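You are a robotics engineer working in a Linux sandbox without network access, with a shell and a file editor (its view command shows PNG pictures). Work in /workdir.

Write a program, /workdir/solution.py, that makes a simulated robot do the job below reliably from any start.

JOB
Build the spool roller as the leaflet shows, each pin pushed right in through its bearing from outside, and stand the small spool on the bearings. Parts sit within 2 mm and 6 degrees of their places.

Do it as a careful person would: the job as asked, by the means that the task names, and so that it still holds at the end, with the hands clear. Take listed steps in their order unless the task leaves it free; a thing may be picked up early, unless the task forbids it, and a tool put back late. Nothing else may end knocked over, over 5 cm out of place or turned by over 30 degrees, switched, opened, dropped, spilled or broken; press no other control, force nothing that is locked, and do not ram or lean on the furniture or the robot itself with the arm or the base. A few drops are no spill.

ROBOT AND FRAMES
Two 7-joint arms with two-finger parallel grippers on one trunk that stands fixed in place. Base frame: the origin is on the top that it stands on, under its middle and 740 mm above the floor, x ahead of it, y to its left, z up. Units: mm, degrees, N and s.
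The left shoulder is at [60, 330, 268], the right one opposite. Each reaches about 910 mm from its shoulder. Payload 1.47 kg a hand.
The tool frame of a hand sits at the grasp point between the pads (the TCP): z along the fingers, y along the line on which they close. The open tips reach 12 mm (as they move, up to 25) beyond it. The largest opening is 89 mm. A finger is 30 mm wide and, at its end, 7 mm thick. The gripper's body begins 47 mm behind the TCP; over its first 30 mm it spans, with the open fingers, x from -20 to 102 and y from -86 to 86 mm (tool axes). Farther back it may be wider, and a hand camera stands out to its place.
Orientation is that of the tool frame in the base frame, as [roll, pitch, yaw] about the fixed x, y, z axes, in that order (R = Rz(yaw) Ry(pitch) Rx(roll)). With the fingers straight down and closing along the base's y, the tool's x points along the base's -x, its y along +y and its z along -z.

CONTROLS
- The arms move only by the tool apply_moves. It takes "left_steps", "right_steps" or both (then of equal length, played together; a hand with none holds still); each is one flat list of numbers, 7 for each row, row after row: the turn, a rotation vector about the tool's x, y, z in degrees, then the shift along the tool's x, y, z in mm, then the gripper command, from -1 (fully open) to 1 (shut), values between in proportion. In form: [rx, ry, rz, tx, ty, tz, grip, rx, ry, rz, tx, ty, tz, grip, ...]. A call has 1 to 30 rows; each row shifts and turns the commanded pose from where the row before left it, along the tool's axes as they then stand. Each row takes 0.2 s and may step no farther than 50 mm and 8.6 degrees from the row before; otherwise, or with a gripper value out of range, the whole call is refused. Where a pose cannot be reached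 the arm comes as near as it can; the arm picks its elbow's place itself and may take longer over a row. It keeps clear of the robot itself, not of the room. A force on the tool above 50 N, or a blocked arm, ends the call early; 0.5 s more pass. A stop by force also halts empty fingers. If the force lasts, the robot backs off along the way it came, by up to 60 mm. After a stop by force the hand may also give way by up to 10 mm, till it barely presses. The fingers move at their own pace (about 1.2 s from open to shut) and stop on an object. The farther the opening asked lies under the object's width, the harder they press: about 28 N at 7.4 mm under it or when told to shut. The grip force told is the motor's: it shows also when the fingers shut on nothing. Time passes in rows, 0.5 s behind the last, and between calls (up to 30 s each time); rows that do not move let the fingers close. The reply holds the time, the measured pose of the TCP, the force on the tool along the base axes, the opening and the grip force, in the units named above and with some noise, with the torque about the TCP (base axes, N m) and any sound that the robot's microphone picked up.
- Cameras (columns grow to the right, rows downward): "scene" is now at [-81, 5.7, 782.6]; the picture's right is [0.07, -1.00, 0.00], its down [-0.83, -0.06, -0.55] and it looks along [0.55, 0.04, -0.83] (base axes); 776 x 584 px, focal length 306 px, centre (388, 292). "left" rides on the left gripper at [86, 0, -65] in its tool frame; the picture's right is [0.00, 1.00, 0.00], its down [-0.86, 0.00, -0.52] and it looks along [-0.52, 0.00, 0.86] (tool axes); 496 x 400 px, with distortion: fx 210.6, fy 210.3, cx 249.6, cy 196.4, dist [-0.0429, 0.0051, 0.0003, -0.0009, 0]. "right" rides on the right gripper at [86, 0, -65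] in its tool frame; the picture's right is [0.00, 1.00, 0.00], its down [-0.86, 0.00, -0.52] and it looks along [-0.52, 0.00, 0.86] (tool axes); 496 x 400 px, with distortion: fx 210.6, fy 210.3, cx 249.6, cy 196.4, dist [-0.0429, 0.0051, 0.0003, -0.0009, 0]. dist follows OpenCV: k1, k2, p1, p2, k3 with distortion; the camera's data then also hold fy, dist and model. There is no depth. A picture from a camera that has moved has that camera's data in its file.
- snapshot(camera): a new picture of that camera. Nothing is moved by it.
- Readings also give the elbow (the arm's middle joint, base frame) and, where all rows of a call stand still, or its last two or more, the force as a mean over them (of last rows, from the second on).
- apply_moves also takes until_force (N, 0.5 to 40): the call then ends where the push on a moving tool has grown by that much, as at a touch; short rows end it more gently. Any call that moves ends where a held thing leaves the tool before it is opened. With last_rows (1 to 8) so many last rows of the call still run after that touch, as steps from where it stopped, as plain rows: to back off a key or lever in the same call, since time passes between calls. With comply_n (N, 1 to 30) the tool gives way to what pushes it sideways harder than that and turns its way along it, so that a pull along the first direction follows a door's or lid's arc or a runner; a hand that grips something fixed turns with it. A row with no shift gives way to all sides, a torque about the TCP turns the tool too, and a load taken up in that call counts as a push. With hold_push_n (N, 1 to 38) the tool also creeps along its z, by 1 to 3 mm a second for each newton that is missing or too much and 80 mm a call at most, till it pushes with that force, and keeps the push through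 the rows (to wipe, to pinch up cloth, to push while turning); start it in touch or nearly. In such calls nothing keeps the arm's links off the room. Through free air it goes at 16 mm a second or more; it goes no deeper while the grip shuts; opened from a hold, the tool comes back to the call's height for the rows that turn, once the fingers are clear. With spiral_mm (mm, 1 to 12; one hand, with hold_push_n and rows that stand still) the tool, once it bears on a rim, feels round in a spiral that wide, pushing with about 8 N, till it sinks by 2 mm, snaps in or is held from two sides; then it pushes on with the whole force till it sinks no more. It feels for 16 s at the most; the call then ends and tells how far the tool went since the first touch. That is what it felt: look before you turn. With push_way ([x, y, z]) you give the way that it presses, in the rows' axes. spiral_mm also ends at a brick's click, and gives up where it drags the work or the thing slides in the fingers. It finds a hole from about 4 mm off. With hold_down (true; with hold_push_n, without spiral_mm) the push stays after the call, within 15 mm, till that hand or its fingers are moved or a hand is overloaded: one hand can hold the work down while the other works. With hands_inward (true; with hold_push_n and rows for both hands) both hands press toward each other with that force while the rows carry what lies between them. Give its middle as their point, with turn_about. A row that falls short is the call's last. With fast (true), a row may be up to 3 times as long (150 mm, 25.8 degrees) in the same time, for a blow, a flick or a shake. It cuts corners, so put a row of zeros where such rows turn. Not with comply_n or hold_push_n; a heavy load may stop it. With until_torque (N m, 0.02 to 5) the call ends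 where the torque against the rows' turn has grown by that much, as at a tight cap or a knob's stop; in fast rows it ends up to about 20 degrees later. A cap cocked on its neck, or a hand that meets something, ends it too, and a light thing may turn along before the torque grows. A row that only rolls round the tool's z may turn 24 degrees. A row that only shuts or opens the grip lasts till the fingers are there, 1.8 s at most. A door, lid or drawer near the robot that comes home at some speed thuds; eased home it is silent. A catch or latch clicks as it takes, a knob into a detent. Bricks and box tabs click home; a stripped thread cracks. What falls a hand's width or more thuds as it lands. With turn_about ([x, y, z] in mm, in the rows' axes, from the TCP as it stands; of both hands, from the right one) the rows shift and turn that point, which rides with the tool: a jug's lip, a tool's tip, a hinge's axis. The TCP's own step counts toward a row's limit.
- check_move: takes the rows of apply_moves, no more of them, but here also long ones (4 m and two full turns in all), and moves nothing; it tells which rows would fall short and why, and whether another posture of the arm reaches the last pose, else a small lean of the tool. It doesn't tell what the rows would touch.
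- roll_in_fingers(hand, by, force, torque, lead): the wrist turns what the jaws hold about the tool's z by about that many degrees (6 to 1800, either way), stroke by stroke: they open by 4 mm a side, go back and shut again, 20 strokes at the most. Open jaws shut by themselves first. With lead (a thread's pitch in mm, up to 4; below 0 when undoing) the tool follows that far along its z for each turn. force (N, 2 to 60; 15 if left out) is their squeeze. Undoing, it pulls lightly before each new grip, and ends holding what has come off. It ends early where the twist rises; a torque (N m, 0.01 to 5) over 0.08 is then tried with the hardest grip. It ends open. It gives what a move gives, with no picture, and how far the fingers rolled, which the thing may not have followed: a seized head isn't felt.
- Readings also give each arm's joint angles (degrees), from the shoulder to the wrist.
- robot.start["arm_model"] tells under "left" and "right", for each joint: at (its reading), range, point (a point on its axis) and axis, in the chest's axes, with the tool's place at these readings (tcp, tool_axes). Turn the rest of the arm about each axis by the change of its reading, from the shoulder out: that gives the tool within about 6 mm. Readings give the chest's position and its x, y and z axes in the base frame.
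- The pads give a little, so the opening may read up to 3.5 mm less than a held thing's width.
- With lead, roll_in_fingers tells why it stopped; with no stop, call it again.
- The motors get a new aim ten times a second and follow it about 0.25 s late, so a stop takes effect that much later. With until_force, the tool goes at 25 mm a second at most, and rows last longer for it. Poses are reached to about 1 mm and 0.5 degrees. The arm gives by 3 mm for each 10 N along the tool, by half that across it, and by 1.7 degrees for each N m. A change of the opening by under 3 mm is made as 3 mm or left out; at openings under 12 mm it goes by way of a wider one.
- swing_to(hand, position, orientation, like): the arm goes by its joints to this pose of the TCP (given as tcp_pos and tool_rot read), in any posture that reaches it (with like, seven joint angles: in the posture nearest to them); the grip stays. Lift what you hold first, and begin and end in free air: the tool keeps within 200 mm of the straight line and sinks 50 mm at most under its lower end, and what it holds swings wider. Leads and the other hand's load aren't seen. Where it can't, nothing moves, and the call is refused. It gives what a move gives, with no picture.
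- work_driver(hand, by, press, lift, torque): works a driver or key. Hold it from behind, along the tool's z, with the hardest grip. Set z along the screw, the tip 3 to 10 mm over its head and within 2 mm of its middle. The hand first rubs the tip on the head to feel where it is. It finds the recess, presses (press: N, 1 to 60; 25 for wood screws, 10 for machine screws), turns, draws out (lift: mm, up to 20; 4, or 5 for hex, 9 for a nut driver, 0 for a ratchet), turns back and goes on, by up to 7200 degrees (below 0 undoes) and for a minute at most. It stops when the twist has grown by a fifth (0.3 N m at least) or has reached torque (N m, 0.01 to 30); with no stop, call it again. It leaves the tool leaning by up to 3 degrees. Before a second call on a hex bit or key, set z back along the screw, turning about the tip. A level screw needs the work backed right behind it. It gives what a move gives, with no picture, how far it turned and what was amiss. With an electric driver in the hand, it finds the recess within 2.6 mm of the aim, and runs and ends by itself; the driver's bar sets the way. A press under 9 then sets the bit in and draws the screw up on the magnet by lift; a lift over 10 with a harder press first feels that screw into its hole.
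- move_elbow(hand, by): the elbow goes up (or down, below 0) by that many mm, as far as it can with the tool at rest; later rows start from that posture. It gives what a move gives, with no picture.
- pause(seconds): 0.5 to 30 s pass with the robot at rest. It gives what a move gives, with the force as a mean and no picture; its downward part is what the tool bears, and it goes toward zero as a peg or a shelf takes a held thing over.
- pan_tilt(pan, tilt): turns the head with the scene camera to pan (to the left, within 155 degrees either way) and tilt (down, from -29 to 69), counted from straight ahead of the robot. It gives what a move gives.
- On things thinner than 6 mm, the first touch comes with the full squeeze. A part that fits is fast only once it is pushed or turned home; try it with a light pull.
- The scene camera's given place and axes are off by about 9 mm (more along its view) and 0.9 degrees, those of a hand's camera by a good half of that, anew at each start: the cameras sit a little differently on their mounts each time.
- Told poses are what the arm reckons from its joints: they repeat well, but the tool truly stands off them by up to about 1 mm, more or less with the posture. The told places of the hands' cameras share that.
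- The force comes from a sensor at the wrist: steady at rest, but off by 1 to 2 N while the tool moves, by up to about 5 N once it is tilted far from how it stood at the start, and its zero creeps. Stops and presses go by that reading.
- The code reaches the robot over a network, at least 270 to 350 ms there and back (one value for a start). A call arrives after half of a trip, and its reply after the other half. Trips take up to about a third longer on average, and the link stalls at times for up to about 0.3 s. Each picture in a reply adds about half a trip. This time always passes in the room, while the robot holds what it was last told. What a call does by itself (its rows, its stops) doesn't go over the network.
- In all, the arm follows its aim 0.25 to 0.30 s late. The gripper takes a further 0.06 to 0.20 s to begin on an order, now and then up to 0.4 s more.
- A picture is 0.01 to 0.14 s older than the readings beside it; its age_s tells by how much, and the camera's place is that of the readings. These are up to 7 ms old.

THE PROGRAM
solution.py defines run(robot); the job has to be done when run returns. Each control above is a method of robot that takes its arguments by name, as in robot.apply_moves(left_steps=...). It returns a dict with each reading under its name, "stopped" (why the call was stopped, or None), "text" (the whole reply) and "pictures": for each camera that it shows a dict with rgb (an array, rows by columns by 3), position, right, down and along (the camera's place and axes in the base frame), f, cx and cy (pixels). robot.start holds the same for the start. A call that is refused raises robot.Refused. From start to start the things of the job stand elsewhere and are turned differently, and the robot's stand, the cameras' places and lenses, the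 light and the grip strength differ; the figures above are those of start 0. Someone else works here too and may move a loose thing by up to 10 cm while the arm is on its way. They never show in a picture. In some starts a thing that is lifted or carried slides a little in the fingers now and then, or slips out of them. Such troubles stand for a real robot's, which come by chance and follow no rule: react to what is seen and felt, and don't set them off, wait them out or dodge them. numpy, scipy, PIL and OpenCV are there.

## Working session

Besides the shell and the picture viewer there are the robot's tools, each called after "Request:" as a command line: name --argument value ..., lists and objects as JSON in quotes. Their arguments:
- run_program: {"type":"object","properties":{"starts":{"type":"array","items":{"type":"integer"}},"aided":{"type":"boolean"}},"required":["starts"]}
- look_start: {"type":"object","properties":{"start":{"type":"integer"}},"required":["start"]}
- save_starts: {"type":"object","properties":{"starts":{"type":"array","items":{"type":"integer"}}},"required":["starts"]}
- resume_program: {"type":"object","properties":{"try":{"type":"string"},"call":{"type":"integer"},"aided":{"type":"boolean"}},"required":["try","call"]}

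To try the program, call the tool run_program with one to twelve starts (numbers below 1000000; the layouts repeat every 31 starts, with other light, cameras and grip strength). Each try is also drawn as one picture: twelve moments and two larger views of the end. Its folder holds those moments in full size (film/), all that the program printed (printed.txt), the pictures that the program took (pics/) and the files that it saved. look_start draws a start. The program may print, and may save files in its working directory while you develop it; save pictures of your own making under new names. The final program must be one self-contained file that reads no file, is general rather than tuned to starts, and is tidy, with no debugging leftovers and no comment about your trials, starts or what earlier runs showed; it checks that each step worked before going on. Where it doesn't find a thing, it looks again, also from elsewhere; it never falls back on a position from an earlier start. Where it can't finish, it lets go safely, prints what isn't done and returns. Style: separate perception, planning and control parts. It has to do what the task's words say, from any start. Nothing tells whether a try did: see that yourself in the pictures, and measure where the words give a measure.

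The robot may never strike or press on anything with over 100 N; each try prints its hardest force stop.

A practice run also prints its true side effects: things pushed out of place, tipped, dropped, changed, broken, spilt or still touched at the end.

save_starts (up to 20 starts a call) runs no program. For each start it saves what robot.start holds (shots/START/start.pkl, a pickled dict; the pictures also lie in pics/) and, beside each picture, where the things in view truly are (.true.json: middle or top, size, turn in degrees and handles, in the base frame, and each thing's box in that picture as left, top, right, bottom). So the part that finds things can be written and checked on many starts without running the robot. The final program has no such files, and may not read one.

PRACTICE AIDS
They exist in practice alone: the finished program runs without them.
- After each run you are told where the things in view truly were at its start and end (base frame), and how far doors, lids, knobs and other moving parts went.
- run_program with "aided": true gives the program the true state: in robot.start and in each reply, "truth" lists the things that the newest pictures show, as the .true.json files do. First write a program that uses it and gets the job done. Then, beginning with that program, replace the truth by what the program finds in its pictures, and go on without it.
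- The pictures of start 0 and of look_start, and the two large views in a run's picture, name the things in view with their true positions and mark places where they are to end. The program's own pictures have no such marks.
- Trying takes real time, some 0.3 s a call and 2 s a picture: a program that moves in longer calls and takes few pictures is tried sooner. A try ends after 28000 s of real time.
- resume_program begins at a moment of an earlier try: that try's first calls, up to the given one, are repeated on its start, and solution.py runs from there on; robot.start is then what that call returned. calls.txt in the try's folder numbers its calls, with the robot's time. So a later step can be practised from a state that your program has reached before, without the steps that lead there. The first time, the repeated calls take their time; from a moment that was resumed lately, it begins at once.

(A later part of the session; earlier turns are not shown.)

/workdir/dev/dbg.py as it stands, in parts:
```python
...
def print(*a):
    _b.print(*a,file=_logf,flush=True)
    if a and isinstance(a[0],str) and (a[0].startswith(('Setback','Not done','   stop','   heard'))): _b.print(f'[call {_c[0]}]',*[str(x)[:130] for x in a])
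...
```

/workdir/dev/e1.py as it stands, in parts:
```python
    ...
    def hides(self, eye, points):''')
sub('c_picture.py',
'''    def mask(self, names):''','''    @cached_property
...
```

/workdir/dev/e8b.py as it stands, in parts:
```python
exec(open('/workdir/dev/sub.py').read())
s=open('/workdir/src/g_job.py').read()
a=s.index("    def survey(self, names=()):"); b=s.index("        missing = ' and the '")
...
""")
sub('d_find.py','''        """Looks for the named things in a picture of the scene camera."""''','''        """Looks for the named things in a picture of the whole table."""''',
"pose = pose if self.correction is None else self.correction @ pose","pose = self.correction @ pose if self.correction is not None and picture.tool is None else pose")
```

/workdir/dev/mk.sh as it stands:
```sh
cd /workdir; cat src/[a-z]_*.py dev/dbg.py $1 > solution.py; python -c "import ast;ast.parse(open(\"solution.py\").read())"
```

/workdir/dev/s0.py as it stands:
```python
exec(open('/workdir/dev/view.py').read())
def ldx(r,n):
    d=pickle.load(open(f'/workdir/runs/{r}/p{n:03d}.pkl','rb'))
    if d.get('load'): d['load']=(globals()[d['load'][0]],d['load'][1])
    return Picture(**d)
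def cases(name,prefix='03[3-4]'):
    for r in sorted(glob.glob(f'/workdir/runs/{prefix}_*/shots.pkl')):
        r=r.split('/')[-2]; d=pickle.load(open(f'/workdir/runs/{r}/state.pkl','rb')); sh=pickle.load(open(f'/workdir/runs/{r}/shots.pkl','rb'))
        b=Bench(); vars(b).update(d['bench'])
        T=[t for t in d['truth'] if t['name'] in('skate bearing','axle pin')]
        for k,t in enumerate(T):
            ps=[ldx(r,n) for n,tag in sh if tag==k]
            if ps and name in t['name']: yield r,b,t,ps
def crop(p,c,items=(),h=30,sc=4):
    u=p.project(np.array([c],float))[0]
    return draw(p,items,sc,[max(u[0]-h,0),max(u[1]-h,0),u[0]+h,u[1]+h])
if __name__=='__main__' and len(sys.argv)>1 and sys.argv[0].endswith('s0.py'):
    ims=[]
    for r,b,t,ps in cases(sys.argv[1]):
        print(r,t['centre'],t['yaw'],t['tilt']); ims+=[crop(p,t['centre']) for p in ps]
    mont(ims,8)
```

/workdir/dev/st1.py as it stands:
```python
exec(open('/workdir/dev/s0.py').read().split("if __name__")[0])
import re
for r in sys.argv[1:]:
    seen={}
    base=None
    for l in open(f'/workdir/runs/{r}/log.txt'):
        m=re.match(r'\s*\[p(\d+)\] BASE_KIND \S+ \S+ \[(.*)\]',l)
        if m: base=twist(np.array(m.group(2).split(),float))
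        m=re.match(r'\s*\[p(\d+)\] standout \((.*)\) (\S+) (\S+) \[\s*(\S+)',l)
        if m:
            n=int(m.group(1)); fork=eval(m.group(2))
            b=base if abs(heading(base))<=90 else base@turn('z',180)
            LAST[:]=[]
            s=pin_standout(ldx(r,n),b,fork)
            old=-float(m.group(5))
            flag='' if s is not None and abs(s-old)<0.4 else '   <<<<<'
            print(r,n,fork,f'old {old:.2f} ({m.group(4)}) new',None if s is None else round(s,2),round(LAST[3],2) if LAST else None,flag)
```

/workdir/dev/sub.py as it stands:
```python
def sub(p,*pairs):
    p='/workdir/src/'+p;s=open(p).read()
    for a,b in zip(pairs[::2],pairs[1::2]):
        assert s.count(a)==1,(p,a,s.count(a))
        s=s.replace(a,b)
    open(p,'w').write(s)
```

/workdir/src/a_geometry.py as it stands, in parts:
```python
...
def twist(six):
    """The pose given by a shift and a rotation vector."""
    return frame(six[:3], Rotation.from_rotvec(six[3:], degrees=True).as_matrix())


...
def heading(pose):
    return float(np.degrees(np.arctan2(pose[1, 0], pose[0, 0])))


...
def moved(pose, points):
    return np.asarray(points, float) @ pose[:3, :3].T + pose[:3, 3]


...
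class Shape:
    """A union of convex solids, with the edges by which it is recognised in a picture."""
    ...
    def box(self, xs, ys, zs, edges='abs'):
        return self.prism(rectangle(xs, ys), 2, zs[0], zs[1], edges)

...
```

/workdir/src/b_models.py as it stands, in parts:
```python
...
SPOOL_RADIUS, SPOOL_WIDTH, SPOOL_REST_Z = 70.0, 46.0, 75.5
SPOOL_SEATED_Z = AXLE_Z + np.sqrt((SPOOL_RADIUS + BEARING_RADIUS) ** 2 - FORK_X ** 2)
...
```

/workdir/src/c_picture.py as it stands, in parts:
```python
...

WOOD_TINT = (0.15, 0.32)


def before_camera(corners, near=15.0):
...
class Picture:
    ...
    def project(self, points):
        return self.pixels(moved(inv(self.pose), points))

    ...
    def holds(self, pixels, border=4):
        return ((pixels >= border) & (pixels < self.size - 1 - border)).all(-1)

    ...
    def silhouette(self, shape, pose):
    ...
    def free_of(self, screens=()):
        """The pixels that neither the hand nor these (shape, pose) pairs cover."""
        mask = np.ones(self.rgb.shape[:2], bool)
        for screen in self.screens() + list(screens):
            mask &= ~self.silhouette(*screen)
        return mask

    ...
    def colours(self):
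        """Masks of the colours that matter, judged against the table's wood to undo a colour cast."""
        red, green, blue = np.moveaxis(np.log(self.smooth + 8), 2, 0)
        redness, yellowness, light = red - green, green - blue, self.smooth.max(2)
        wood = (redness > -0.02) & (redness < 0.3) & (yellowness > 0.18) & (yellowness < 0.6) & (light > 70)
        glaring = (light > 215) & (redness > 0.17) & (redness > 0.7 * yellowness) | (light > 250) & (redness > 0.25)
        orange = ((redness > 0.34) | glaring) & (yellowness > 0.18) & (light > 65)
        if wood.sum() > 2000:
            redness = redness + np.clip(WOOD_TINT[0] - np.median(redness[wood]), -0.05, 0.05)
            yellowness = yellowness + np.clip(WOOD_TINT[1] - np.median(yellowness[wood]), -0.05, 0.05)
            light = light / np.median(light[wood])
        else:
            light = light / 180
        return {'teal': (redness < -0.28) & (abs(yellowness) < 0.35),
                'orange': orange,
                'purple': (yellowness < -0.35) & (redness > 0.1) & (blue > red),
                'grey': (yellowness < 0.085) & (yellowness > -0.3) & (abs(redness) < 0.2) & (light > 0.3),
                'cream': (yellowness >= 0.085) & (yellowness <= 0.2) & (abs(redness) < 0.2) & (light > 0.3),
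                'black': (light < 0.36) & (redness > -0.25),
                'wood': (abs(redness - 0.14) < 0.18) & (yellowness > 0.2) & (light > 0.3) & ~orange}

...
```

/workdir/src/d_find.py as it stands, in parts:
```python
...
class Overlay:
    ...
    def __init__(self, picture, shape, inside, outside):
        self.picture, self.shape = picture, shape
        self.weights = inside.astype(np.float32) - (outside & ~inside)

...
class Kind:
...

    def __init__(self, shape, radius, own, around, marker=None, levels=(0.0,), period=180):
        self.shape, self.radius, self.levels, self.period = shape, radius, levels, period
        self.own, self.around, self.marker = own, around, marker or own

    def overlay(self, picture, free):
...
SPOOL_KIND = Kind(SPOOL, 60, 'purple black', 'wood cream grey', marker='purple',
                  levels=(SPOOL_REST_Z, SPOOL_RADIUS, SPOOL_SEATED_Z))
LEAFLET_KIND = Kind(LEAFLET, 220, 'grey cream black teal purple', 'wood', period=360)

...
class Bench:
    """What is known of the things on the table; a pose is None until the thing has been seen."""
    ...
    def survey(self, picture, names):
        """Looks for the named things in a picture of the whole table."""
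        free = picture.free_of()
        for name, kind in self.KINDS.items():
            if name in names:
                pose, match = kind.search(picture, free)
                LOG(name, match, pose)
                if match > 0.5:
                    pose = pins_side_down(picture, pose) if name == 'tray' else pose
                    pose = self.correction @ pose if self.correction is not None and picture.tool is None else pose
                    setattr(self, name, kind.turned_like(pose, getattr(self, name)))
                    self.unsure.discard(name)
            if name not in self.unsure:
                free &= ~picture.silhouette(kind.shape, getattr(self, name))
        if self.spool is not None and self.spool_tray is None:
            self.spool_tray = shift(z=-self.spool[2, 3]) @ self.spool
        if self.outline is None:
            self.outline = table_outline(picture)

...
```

View /workdir/pics/m.png

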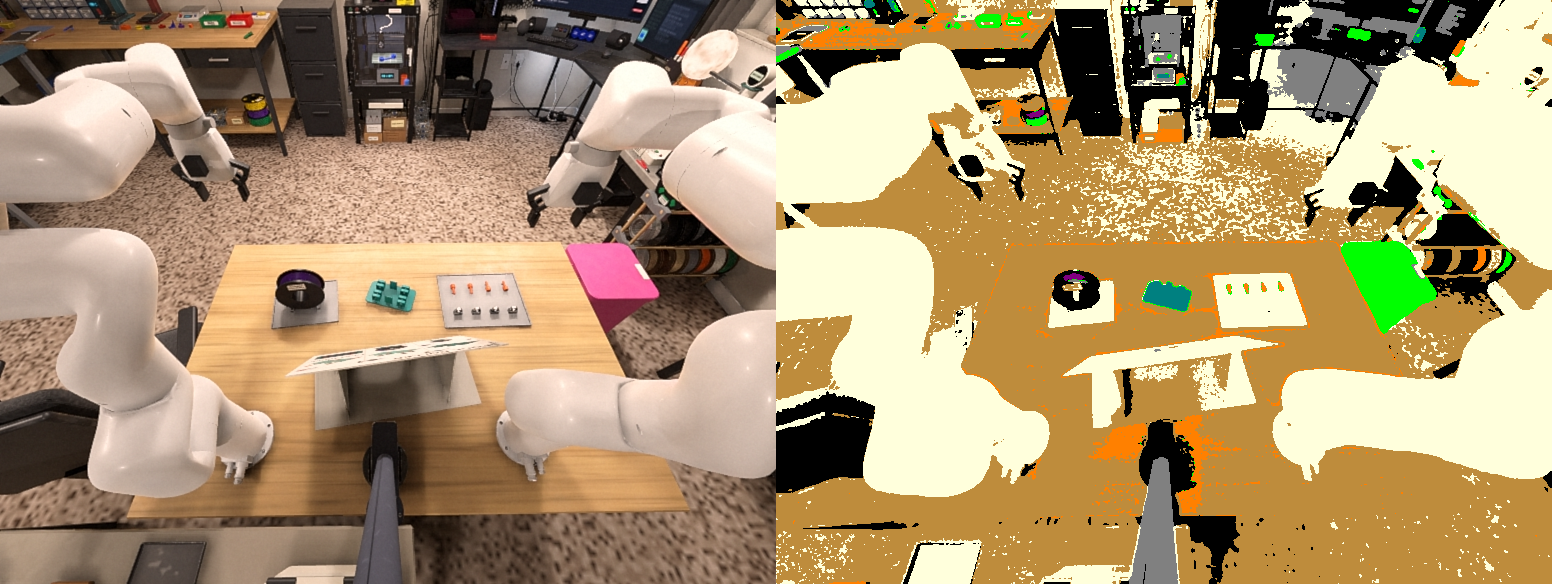

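```bash
cd /workdir && cat > dev/wb.py <<'EOF'
exec(open('/workdir/dev/s0.py').read().split("if __name__")[0])
import re
def tint(p,pts):
    u=p.project(pts); ok=p.holds(u)&(moved(inv(p.pose),pts)[:,2]>20)
    u=u[ok].round().astype(int); u=u[p.free_of()[u[:,1],u[:,0]]]
    c=p.smooth[u[:,1],u[:,0]]; l=np.log(c+8)
    return l[:,0]-l[:,1],l[:,1]-l[:,2],c.max(1)
g=np.array([(x,y,0.) for x in range(200,600,5) for y in range(-350,350,5)])
for r in sorted(glob.glob('/workdir/runs/03[079]_*')):
    r=r.split('/')[-1]; L=open(f'/workdir/runs/{r}/log.txt').read()
    m=re.findall(r'\] tray (\S+) \[(.*)\]',L)
    if not m: continue
    T=twist(np.array(max(m)[1].split(),float))
    tg=moved(T,np.array([(x,y,4.) for x in range(-110,110,4) for y in range(-10,25,4)]))
    out={}
    for f in sorted(glob.glob(f'/workdir/runs/{r}/p0[0-4]*.pkl')):
        p=ldx(r,int(f[-7:-4]))
        cam='scene' if p.tool is None else 'h%.2f'%p.focal[0]
        R,Y,V=tint(p,g); w=(Y>np.percentile(Y,85)-0.12)&(V<250)&(R<0.45) if len(Y)>300 else []
        r2,y2,v2=tint(p,tg)
        out.setdefault(cam,[]).append([*((np.median(R[w]),np.median(Y[w]),np.median(V[w])) if np.sum(w)>200 and np.median(Y[w])>0.15 else [np.nan]*3),*((np.median(r2),np.median(y2),np.median(v2)) if len(r2)>200 else [np.nan]*3)])
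    import warnings; warnings.simplefilter('ignore')
    for k,v in out.items(): print(r,k[:5].ljust(5),len(v),np.nanmedian(v,0),'sd',np.nanstd(v,0))
EOF
python dev/wb.py 2>&1 | sed 's/  */ /g'
```

```text
030_start1 scene 2 [ 0.16 0.28 174.1 -0.02 -0.04 160.78] sd [0. 0. 3.55 0. 0. 9.51]
030_start1 h210. 46 [ 0.18 0.33 197.99 0.01 -0.01 170.58] sd [ 0.02 0.03 15.45 0.02 0.02 13.01]
030_start10 scene 2 [ 0.18 0.36 182.75 0. 0.04 160.43] sd [0. 0. 6.46 0. 0. 8.39]
030_start10 h210. 47 [ 0.25 0.42 217.63 0.06 0.07 196.16] sd [ 0.04 0.03 17.29 0.03 0.01 10.12]
030_start12 scene 2 [ 0.18 0.31 203.59 0.01 -0. 169.43] sd [ 0.01 0. 7.63 0. 0. 10.19]
030_start12 h210. 47 [ 0.15 0.3 193.87 -0.03 -0.04 181.34] sd [ 0.01 0.02 15.78 0. 0. 7.4 ]
030_start13 scene 2 [ 0.15 0.3 216.17 0. 0.01 209.17] sd [0. 0. 0.68 0. 0. 0.52]
030_start13 h210. 47 [ 0.15 0.33 192.16 -0.03 -0.01 177.4 ] sd [ 0.01 0.01 14.58 0. 0. 11.99]
030_start14 scene 2 [ 0.12 0.27 175.63 -0.06 -0.05 164.28] sd [ 0. 0. 4.24 0. 0. 18.39]
030_start14 h210. 47 [ 0.16 0.29 189.27 -0.03 -0.05 174.77] sd [ 0.01 0.02 18.17 0. 0. 8.26]
030_start2 scene 2 [ 0.07 0.2 230.49 -0.03 -0.02 245.95] sd [0. 0. 1.11 0. 0. 1.25]
030_start2 h210. 47 [ 0.16 0.35 217.49 0.01 0.02 204.36] sd [ 0.03 0.04 16.81 0.01 0.01 9.36]
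030_start4 scene 2 [ 0.17 0.3 214.4 0.02 -0.01 208.8 ] sd [0. 0. 0.42 0. 0. 0.36]
030_start4 h210. 28 [ 0.16 0.35 209.96 -0.01 0.01 186.48] sd [ 0. 0.01 11. 0. 0. 8.75]
030_start6 scene 2 [ 0.16 0.32 174.87 -0.01 0. 163.85] sd [0.01 0. 7. 0. 0. 0.53]
030_start6 h210. 47 [ 0.24 0.42 198.85 0.06 0.07 169.96] sd [ 0.03 0.04 18.98 0.03 0.03 12.9 ]
030_start7 scene 2 [ 0.1 0.27 209.63 -0.05 -0.01 215.45] sd [0. 0. 0.28 0. 0. 1.45]
030_start7 h210. 47 [ 0.12 0.28 195.74 -0.05 -0.05 201.31] sd [ 0.01 0.01 11.02 0.01 0. 7.14]
030_start8 scene 2 [ 0.17 0.3 224.82 0.02 0. 221.21] sd [0. 0. 0.51 0. 0. 0.63]
030_start8 h210. 47 [ 0.12 0.29 184.13 -0.05 -0.06 175.72] sd [ 0.02 0.03 12.45 0.01 0.02 8.97]
030_start9 scene 2 [ 0.12 0.32 215.44 -0.02 0.02 181.4 ] sd [ 0.01 0.01 3.93 0. 0. 19.57]
030_start9 h210. 47 [ 0.14 0.33 228.7 -0. 0.01 214.87] sd [ 0.02 0.04 14.24 0. 0. 12.31]
037_start46 scene 2 [ 0.12 0.28 182.58 -0.03 -0.02 177.06] sd [0. 0. 0.06 0. 0. 1.95]
037_start46 h210. 47 [ 0.18 0.34 196.89 0. -0. 169.13] sd [ 0.01 0.02 13.28 0. 0. 9.22]
037_start47 scene 2 [ 0.11 0.24 184.85 -0.06 -0.04 218.54] sd [0. 0. 1.25 0. 0. 0. ]
037_start47 h210. 47 [ 0.17 0.32 193.75 -0.03 -0.02 193.03] sd [ 0.01 0.01 18.79 0.01 0. 12.15]
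037_start48 scene 2 [ 0.16 0.36 198.87 0.01 0.05 198.15] sd [0. 0. 0.35 0. 0. 2.52]
037_start48 h210. 47 [ 0.22 0.42 210.87 0.04 0.06 206.04] sd [ 0.02 0.02 16.02 0.01 0.01 7.58]
037_start49 scene 2 [ 0.22 0.33 207.94 0.07 0.03 164.43] sd [ 0. 0. 0.01 0.01 0.01 30.64]
037_start49 h210. 47 [ 0.23 0.37 215.15 0.05 0.03 190.98] sd [ 0.01 0. 10.52 0. 0. 7.78]
037_start50 scene 2 [ 0.17 0.3 209.51 0.01 0. 196.33] sd [0. 0. 1.1 0. 0. 0.56]
037_start50 h210. 47 [ 0.16 0.34 176.66 -0.03 -0.01 155.58] sd [ 0.03 0.02 12.73 0.01 0.01 8.57]
037_start51 scene 2 [ 0.16 0.3 193.93 -0.01 -0. 188.35] sd [0. 0. 0.33 0. 0. 0.01]
037_start51 h210. 47 [ 0.15 0.31 217.27 -0.04 -0.03 214.12] sd [ 0.01 0.01 10.25 0.01 0. 9.87]
037_start53 scene 3 [ 0.14 0.24 233.97 0.02 -0.01 233.79] sd [0. 0. 2.16 0. 0. 3.07]
037_start53 h210. 33 [ 0.16 0.33 202.82 -0.01 -0.02 184.28] sd [ 0.02 0.02 12.87 0. 0. 25.08]
037_start54 scene 2 [ 0.17 0.32 190.15 -0.01 0.01 172.5 ] sd [0. 0. 0.06 0. 0. 4.43]
037_start54 h210. 47 [ 0.18 0.35 183.18 -0.01 0. 165.39] sd [0.01 0.01 9.88 0.01 0. 6.4 ]
037_start55 scene 3 [ 0.23 0.35 239.09 0.09 0.05 234.66] sd [0. 0. 0.07 0. 0. 0.19]
037_start55 h210. 46 [ 0.14 0.33 225.8 -0.01 -0.01 202.14] sd [ 0.01 0.01 11.33 0. 0.01 11.73]
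037_start56 scene 2 [ 0.13 0.28 223.61 -0.03 -0.02 213.43] sd [0. 0. 1.1 0. 0. 6.5]
037_start56 h210. 47 [ 0.16 0.35 214.07 -0.02 -0. 186.03] sd [ 0.01 0.01 12.78 0. 0. 8.79]
037_start57 scene 2 [ 0.08 0.24 205.26 -0.06 -0.03 221.48] sd [0. 0. 0.87 0. 0. 0.1 ]
037_start57 h210. 31 [ 0.11 0.28 201.64 -0.06 -0.04 203.77] sd [0.03 0.02 9.48 0. 0. 7.93]
037_start58 scene 2 [ 0.1 0.24 205.4 -0.05 -0.03 222.65] sd [0. 0. 0.12 0. 0. 0.68]
037_start58 h210. 47 [ 0.1 0.28 199.95 -0.08 -0.05 211.58] sd [ 0.02 0.01 10.67 0. 0. 9.72]
039_start31 scene 2 [ 0.19 0.37 191.55 0.01 0.04 160.33] sd [0. 0. 3.81 0. 0. 7.55]
039_start31 h210. 47 [ 0.17 0.35 182.87 -0.02 -0. 157.4 ] sd [ 0.01 0.02 13.05 0. 0.01 7.39]
039_start35 scene 2 [ 0.15 0.26 193.64 -0.02 -0.05 186.57] sd [0. 0. 1. 0. 0. 2.02]
039_start35 h210. 47 [ 0.19 0.3 197.15 0. -0.05 176.62] sd [ 0.01 0.01 15.21 0. 0. 9.49]
039_start36 scene 2 [ 0.17 0.35 218.52 -0. 0.04 206.4 ] sd [0. 0. 0.34 0. 0. 4.82]
039_start36 h210. 47 [ 0.18 0.4 203.05 0. 0.05 181.85] sd [ 0.01 0.01 12.66 0. 0. 9.6 ]
039_start40 scene 2 [ 0.13 0.29 216.68 -0.01 0.01 185.68] sd [ 0.01 0.01 6.47 0. 0. 12.64]
039_start40 h210. 47 [ 0.13 0.31 230.29 -0.02 -0.01 207.7 ] sd [ 0.02 0.03 10.53 0. 0. 9.79]
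039_start59 scene 2 [ 0.15 0.29 180.09 -0.03 -0.02 176.12] sd [0. 0. 0. 0. 0. 1.13]
039_start59 h210. 47 [ 0.15 0.32 175.29 -0.04 -0.03 158.08] sd [ 0.01 0.02 15.07 0.01 0.01 12.98]
039_start60 scene 2 [ 0.1 0.3 211.33 -0.04 -0. 199.82] sd [0.01 0.01 6.31 0. 0. 2.4 ]
039_start60 h210. 47 [ 0.13 0.36 209.49 -0.01 0.03 182.86] sd [ 0.02 0.03 12.74 0.01 0.01 8. ]
039_start61 scene 2 [ 0.15 0.29 200.96 -0.02 -0.01 197.57] sd [0. 0. 0.06 0. 0. 5.24]
039_start61 h210. 47 [ 0.17 0.35 157.37 -0.01 0. 148.97] sd [ 0.01 0.02 12.96 0. 0.01 7.83]
039_start80 scene 2 [ 0.15 0.28 189.71 -0.02 -0.02 155.14] sd [ 0. 0. 1.53 0. 0. 36.27]
039_start80 h210. 47 [ 0.14 0.3 174.17 -0.05 -0.06 162.97] sd [ 0.01 0.02 12.69 0.01 0.01 8.37]
039_start84 scene 2 [ 0.12 0.33 223.32 -0.01 0.03 230.98] sd [0. 0. 1.01 0. 0. 0.13]
039_start84 h210. 47 [ 0.15 0.38 209.41 -0.01 0.03 203.22] sd [ 0.02 0.03 13.55 0.01 0. 12.06]
039_start86 scene 2 [ 0.12 0.29 218.18 -0.02 0. 222.87] sd [0. 0. 0.48 0. 0. 0.68]
039_start86 h210. 47 [ 0.18 0.38 212.33 0.02 0.03 209.59] sd [ 0.01 0.02 10.22 0.01 0.01 11.44]
039_start87 scene 2 [ 0.17 0.32 164.35 0.01 0.01 149.19] sd [0. 0. 0.5 0. 0. 4.56]
039_start87 h210. 47 [ 0.13 0.32 183.87 -0.05 -0.03 171.34] sd [ 0.01 0.01 13.78 0. 0. 9.06]
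039_start88 scene 2 [ 0.16 0.31 234.01 0.01 0.02 230.23] sd [0. 0. 0.73 0. 0. 2.83]
039_start88 h210. 47 [ 0.17 0.34 218.94 0. -0. 200.27] sd [ 0.01 0.02 12.84 0. 0. 14.01]
```

```bash
cd /workdir && cat > dev/sv.py <<'EOF'
exec(open('/workdir/dev/s0.py').read().split("if __name__")[0])
import re
from multiprocessing import Pool
OUT=[]
def LOG(*a): OUT.append(a)
def one(r):
    OUT[:]=[]
    p=ldx(r,2); 
    if p.tool is not None: return ''
    b=Bench(); b.survey(p,list(Bench.KINDS))
    return r+' '+' | '.join(f'{a[0][0]} {a[1]:.2f} '+('' if a[2] is None else '%4.0f %4.0f %4.0f'%(a[2][0,3],a[2][1,3],heading(a[2])%180)) for a in OUT)
R=[r.split('/')[-1] for r in sorted(glob.glob('/workdir/runs/03[079]_*')) if glob.glob(r+'/p002.pkl')]
with Pool(2) as P:
    for l in P.imap(one,R): print(l,flush=True)
EOF
OMP_NUM_THREADS=1 OPENBLAS_NUM_THREADS=1 python dev/sv.py > /tmp/sv_old.txt; cat > dev/e9b.py <<'EOF'
exec(open('/workdir/dev/sub.py').read())
sub('c_picture.py',
"""        wood = (redness > -0.02) & (redness < 0.3) & (yellowness > 0.18) & (yellowness < 0.6) & (light > 70)
        glaring = (light > 215) & (redness > 0.17) & (redness > 0.7 * yellowness) | (light > 250) & (redness > 0.25)
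        orange = ((redness > 0.34) | glaring) & (yellowness > 0.18) & (light > 65)
        if wood.sum() > 2000:
            redness = redness + np.clip(WOOD_TINT[0] - np.median(redness[wood]), -0.05, 0.05)
            yellowness = yellowness + np.clip(WOOD_TINT[1] - np.median(yellowness[wood]), -0.05, 0.05)
            light = light / np.median(light[wood])
        else:
            light = light / 180
""",
"""        wood = (redness > -0.02) & (redness < 0.34) & (yellowness > 0.18) & (yellowness < 0.6) & (light > 70)
        wood &= self.silhouette(TABLE_MIDDLE, np.eye(4))
        usual = 180
        if wood.sum() > 2000:
            redness = redness + np.clip(WOOD_TINT[0] - np.median(redness[wood]), -0.1, 0.03)
            yellowness = yellowness + np.clip(WOOD_TINT[1] - np.median(yellowness[wood]), -0.1, 0.04)
            usual = np.median(light[wood])
        glaring = (light > 215) & (redness > 0.17) & (redness > 0.7 * yellowness) | (light > 250) & (redness > 0.25)
        orange = ((redness > 0.34) | glaring) & (yellowness > 0.16) & (light > 65)
        light = light / usual
""",
"WOOD_TINT = (0.15, 0.32)\n","WOOD_TINT = (0.15, 0.32)\nTABLE_MIDDLE = Shape().box((150, 650), (-350, 350), (-1, 0))\n")
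sub('d_find.py',"""    def __init__(self, shape, radius, own, around, marker=None, levels=(0.0,), period=180):
        self.shape, self.radius, self.levels, self.period = shape, radius, levels, period
        self.own, self.around, self.marker = own, around, marker or own
""","""    def __init__(self, shape, radius, own, around, marker=None, levels=(0.0,), period=180, least_match=0.65):
        self.shape, self.radius, self.levels, self.period = shape, radius, levels, period
        self.own, self.around, self.marker, self.least_match = own, around, marker or own, least_match
""","""                  levels=(SPOOL_REST_Z, SPOOL_RADIUS, SPOOL_SEATED_Z))""","""                  levels=(SPOOL_REST_Z, SPOOL_RADIUS, SPOOL_SEATED_Z), least_match=0.55)""",
"""                if match > 0.5:
                    pose = pins""","""                if match > kind.least_match:
                    pose = pins""")
EOF
python dev/e9b.py; OMP_NUM_THREADS=1 OPENBLAS_NUM_THREADS=1 python dev/sv.py > /tmp/sv_new.txt; paste -d'\n' /tmp/sv_old.txt /tmp/sv_new.txt
```

```text
030_start1 l 0.90  255  250   44 | b 0.96  495   66   19 | s 0.74  660  293   59 | t 0.98  257 -155   44
030_start1 l 0.91  255  250   44 | b 0.96  495   67   19 | s 0.74  660  293   59 | t 0.97  257 -155   45
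030_start10 l 0.93  259  259   48 | b 0.93  462   64   71 | s 0.71  611  231   27 | t 0.98  254 -116   49
030_start10 l 0.94  259  259   48 | b 0.93  462   64   71 | s 0.72  611  231   27 | t 0.97  254 -116   49
030_start12 l 0.93  238  263   52 | b 0.88  432  110   79 | s 0.74  620  272   24 | t 0.91  248  -99   43
030_start12 l 0.92  238  261   52 | b 0.88  432  110   79 | s 0.74  620  273   25 | t 0.89  248 -100   43
030_start13 l 0.80  208  -29   95 | b 0.97  531  -24   68 | s 0.72  459  289  118 | t 0.97  490 -302   78
030_start13 l 0.80  209  -28   95 | b 0.97  531  -24   70 | s 0.71  459  289  119 | t 0.95  487 -301   77
030_start14 l 0.93  220  229   55 | b 0.89  470   30   49 | s 0.78  613  249   66 | t 0.93  237 -127   45
030_start14 l 0.93  222  231   55 | b 0.89  470   30   49 | s 0.78  615  249   62 | t 0.93  237 -127   45
030_start2 l 0.77  199   30   96 | b 0.88  492   40  101 | s 0.78  438  348   86 | t 0.87  458 -231  102
030_start2 l 0.79  202   30   96 | b 0.88  491   40  101 | s 0.69  438  348   88 | t 0.90  459 -231  102
030_start4 l 0.84  199   13   84 | b 0.96  502   15  120 | s 0.82  502  329   62 | t 0.95  459 -231   94
030_start4 l 0.84  199   13   84 | b 0.96  502   15  120 | s 0.82  500  328   64 | t 0.94  459 -231   94
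030_start6 l 0.94  229  245   45 | b 0.94  430   33   60 | s 0.75  618  228   55 | t 0.97  231 -130   45
030_start6 l 0.93  227  245   45 | b 0.94  430   33   60 | s 0.73  618  229   56 | t 0.96  231 -127   45
030_start7 l 0.83  220   53   89 | b 0.88  480   48   82 | s 0.84  510  308   98 | t 0.96  460 -229   88
030_start7 l 0.84  220   53   89 | b 0.88  480   48   82 | s 0.85  510  307   98 | t 0.95  460 -229   88
030_start8 l 0.91  181   15   91 | b 0.89  451   58  112 | s 0.79  479  286   57 | t 0.89  432 -208   81
030_start8 l 0.93  181   15   91 | b 0.89  451   58  112 | s 0.81  478  286   58 | t 0.88  429 -206   81
030_start9 l 0.77  271  221   79 | b 0.92  406   55   67 | s 0.69  637  212   34 | t 0.95  243 -155   38
030_start9 l 0.74  271  221   79 | b 0.93  406   55   67 | s 0.69  638  210   35 | t 0.93  243 -155   38
037_start46 l 0.86  185   43   90 | b 0.94  471   54   81 | s 0.83  440  372   84 | t 0.93  436 -198   95
037_start46 l 0.85  186   43   91 | b 0.95  472   54   80 | s 0.84  440  372   84 | t 0.90  436 -195   97
037_start47 l 0.84  178  -17   96 | b 0.95  505  -30   58 | s 0.85  461  211   68 | t 0.95  434 -329   89
037_start47 l 0.84  178  -17   96 | b 0.96  505  -30   58 | s 0.85  461  211   68 | t 0.95  436 -328   89
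037_start48 l 0.88  211    4   89 | b 0.89  507  -11   93 | s 0.74  493  240   92 | t 0.78  462 -283   99
037_start48 l 0.89  213    6   89 | b 0.86  507   -8   92 | s 0.76  492  242  103 | t 0.87  462 -271   97
037_start49 l 0.90  178   37   96 | b 0.88  478   65   77 | s 0.84  472  316   62 | t 0.80  450 -207   86
037_start49 l 0.90  178   34   96 | b 0.89  478   66   76 | s 0.85  471  314   63 | t 0.89  450 -203   86
037_start50 l 0.90  171   34   87 | b 0.92  467   54  110 | s 0.86  471  321   69 | t 0.92  432 -221   85
037_start50 l 0.89  171   35   87 | b 0.92  467   54  110 | s 0.85  471  321   69 | t 0.90  432 -220   84
037_start51 l 0.90  202  -51   96 | b 0.93  506  -22   73 | s 0.83  459  244   94 | t 0.95  448 -319   82
037_start51 l 0.92  202  -51   96 | b 0.94  506  -22   73 | s 0.81  459  244   95 | t 0.93  450 -319   84
037_start53 l 0.79  181  -23   93 | b 0.95  451  -82   98 | s 0.71  482  259   67 | t 0.97  458 -329   90
037_start53 l 0.79  183  -24   93 | b 0.93  450  -81   97 | s 0.72  483  260   67 | t 0.94  456 -328   90
037_start54 l 0.89  215  -31   81 | b 0.91  530  -23   58 | s 0.80  489  244  115 | t 0.92  474 -317   98
037_start54 l 0.88  215  -28   81 | b 0.92  529  -23   58 | s 0.82  486  240  105 | t 0.88  474 -317  100
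037_start55 l 0.56   30  499   98 | b 0.91  453  -10   74 | s 0.75  424  260   97 | t 0.47   22    8   54
037_start55 l 0.85  188  -17   99 | b 0.88  453  -12   74 | s 0.72  422  254   96 | t 0.87  444 -296   95
037_start56 l 0.84  227  145   91 | b 0.88  512  157   96 | s 0.80  472  416  109 | t 0.92  456 -111   86
037_start56 l 0.85  227  145   91 | b 0.88  512  155   98 | s 0.82  472  418  109 | t 0.90  456 -113   85
037_start57 l 0.84  201   71   87 | b 0.95  509   65  101 | s 0.75  455  361   60 | t 0.97  453 -234   93
037_start57 l 0.82  201   66   87 | b 0.96  508   65  101 | s 0.77  454  361   61 | t 0.97  453 -234   93
037_start58 l 0.87  222   38   83 | b 0.87  475   54  112 | s 0.76  484  356   94 | t 0.96  468 -212   90
037_start58 l 0.87  222   38   83 | b 0.87  475   54  112 | s 0.74  486  354   88 | t 0.96  469 -212   90
039_start31 l 0.88  243  277   50 | b 0.98  468  108   48 | s 0.73  690  266   20 | t 0.98  254 -112   50
039_start31 l 0.89  243  277   50 | b 0.98  468  108   48 | s 0.73  690  266   20 | t 0.98  254 -112   50
039_start35 l 0.81  190   37   82 | b 0.96  496   41  119 | s 0.80  501  361   62 | t 0.96  450 -206   94
039_start35 l 0.80  190   37   82 | b 0.95  497   40  120 | s 0.81  501  362   63 | t 0.96  450 -206   94
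039_start36 l 0.79  194  -30   90 | b 0.89  494  -67   83 | s 0.80  496  226   54 | t 0.98  472 -326   90
039_start36 l 0.78  194  -30   90 | b 0.89  492  -68   83 | s 0.77  496  227   54 | t 0.97  471 -326   91
039_start40 l 0.79  250  226   76 | b 0.95  384   58   66 | s 0.71  619  209   29 | t 0.97  215 -152   37
039_start40 l 0.70  250  226   76 | b 0.96  384   58   66 | s 0.73  621  210   30 | t 0.94  213 -150   38
039_start59 l 0.91  241   66   88 | b 0.94  490   85   99 | s 0.85  472  383   81 | t 0.95  456 -182   90
039_start59 l 0.92  241   66   88 | b 0.94  490   86   99 | s 0.84  472  382   81 | t 0.92  456 -182   90
039_start60 l 0.88  232  259   59 | b 0.95  406   92   32 | s 0.71  613  254   19 | t 0.96  248 -103   38
039_start60 l 0.92  231  259   59 | b 0.97  406   92   32 | s 0.73  610  256   20 | t 0.92  248 -100   38
039_start61 l 0.82  194  -12   90 | b 0.96  486  -35  103 | s 0.78  454  227   54 | t 0.97  461 -307   95
039_start61 l 0.85  195  -13   91 | b 0.96  486  -35  103 | s 0.79  454  227   54 | t 0.95  462 -305   95
039_start80 l 0.92  165   39   96 | b 0.91  463   71   75 | s 0.85  459  318   63 | t 0.91  431 -198   86
039_start80 l 0.92  165   39   96 | b 0.92  462   70   77 | s 0.85  460  319   62 | t 0.89  432 -197   85
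039_start84 l 0.85  169  -27   91 | b 0.85  427  -89  103 | s 0.78  464  242   62 | t 0.85  432 -328   92
039_start84 l 0.86  169  -27   91 | b 0.85  427  -89  102 | s 0.80  460  242   65 | t 0.86  431 -326   93
039_start86 l 0.83  213  -17   98 | b 0.96  484   -9   73 | s 0.70  455  261   96 | t 0.98  475 -299   92
039_start86 l 0.85  213  -15   98 | b 0.96  484   -9   73 | s 0.69  456  262   94 | t 0.95  477 -299   93
039_start87 l 0.84  222  136   91 | b 0.93  508  148   97 | s 0.83  469  409  110 | t 0.95  452 -125   85
039_start87 l 0.85  222  136   92 | b 0.93  509  145   97 | s 0.82  470  408  110 | t 0.93  450 -124   86
039_start88 l 0.87  199   78   88 | b 0.92  508   83  104 | s 0.76  446  379   61 | t 0.96  459 -215   95
039_start88 l 0.88  202   78   88 | b 0.92  508   83  104 | s 0.78  446  378   62 | t 0.93  461 -215   95
```

```bash
cd /workdir && python - <<'EOF'
exec(open('/workdir/dev/sub.py').read())
sub('d_find.py',"'wood', period=360)","'wood', period=360, least_match=0.6)")
EOF
python dev/st1.py 039_start61 039_start86 039_start36 037_start56 037_start48 > /tmp/st1.txt; grep -c . /tmp/st1.txt; grep '<<<' /tmp/st1.txt; sh dev/mk.sh
```

```text
85
039_start61 32 (-1, -1) old 28.95 (0.41) new None 0.41    <<<<<
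039_start61 33 (-1, -1) old 3.17 (0.44) new None None    <<<<<
039_start61 35 (-1, -1) old 0.08 (0.46) new None 0.31    <<<<<
039_start61 40 (-1, -1) old 13.26 (0.41) new None 0.41    <<<<<
039_start61 41 (-1, -1) old 12.56 (0.42) new None None    <<<<<
039_start61 41 (1, -1) old -0.25 (0.55) new 0.24 0.95    <<<<<
037_start56 48 (1, -1) old 0.07 (0.68) new 3.92 0.81    <<<<<
```

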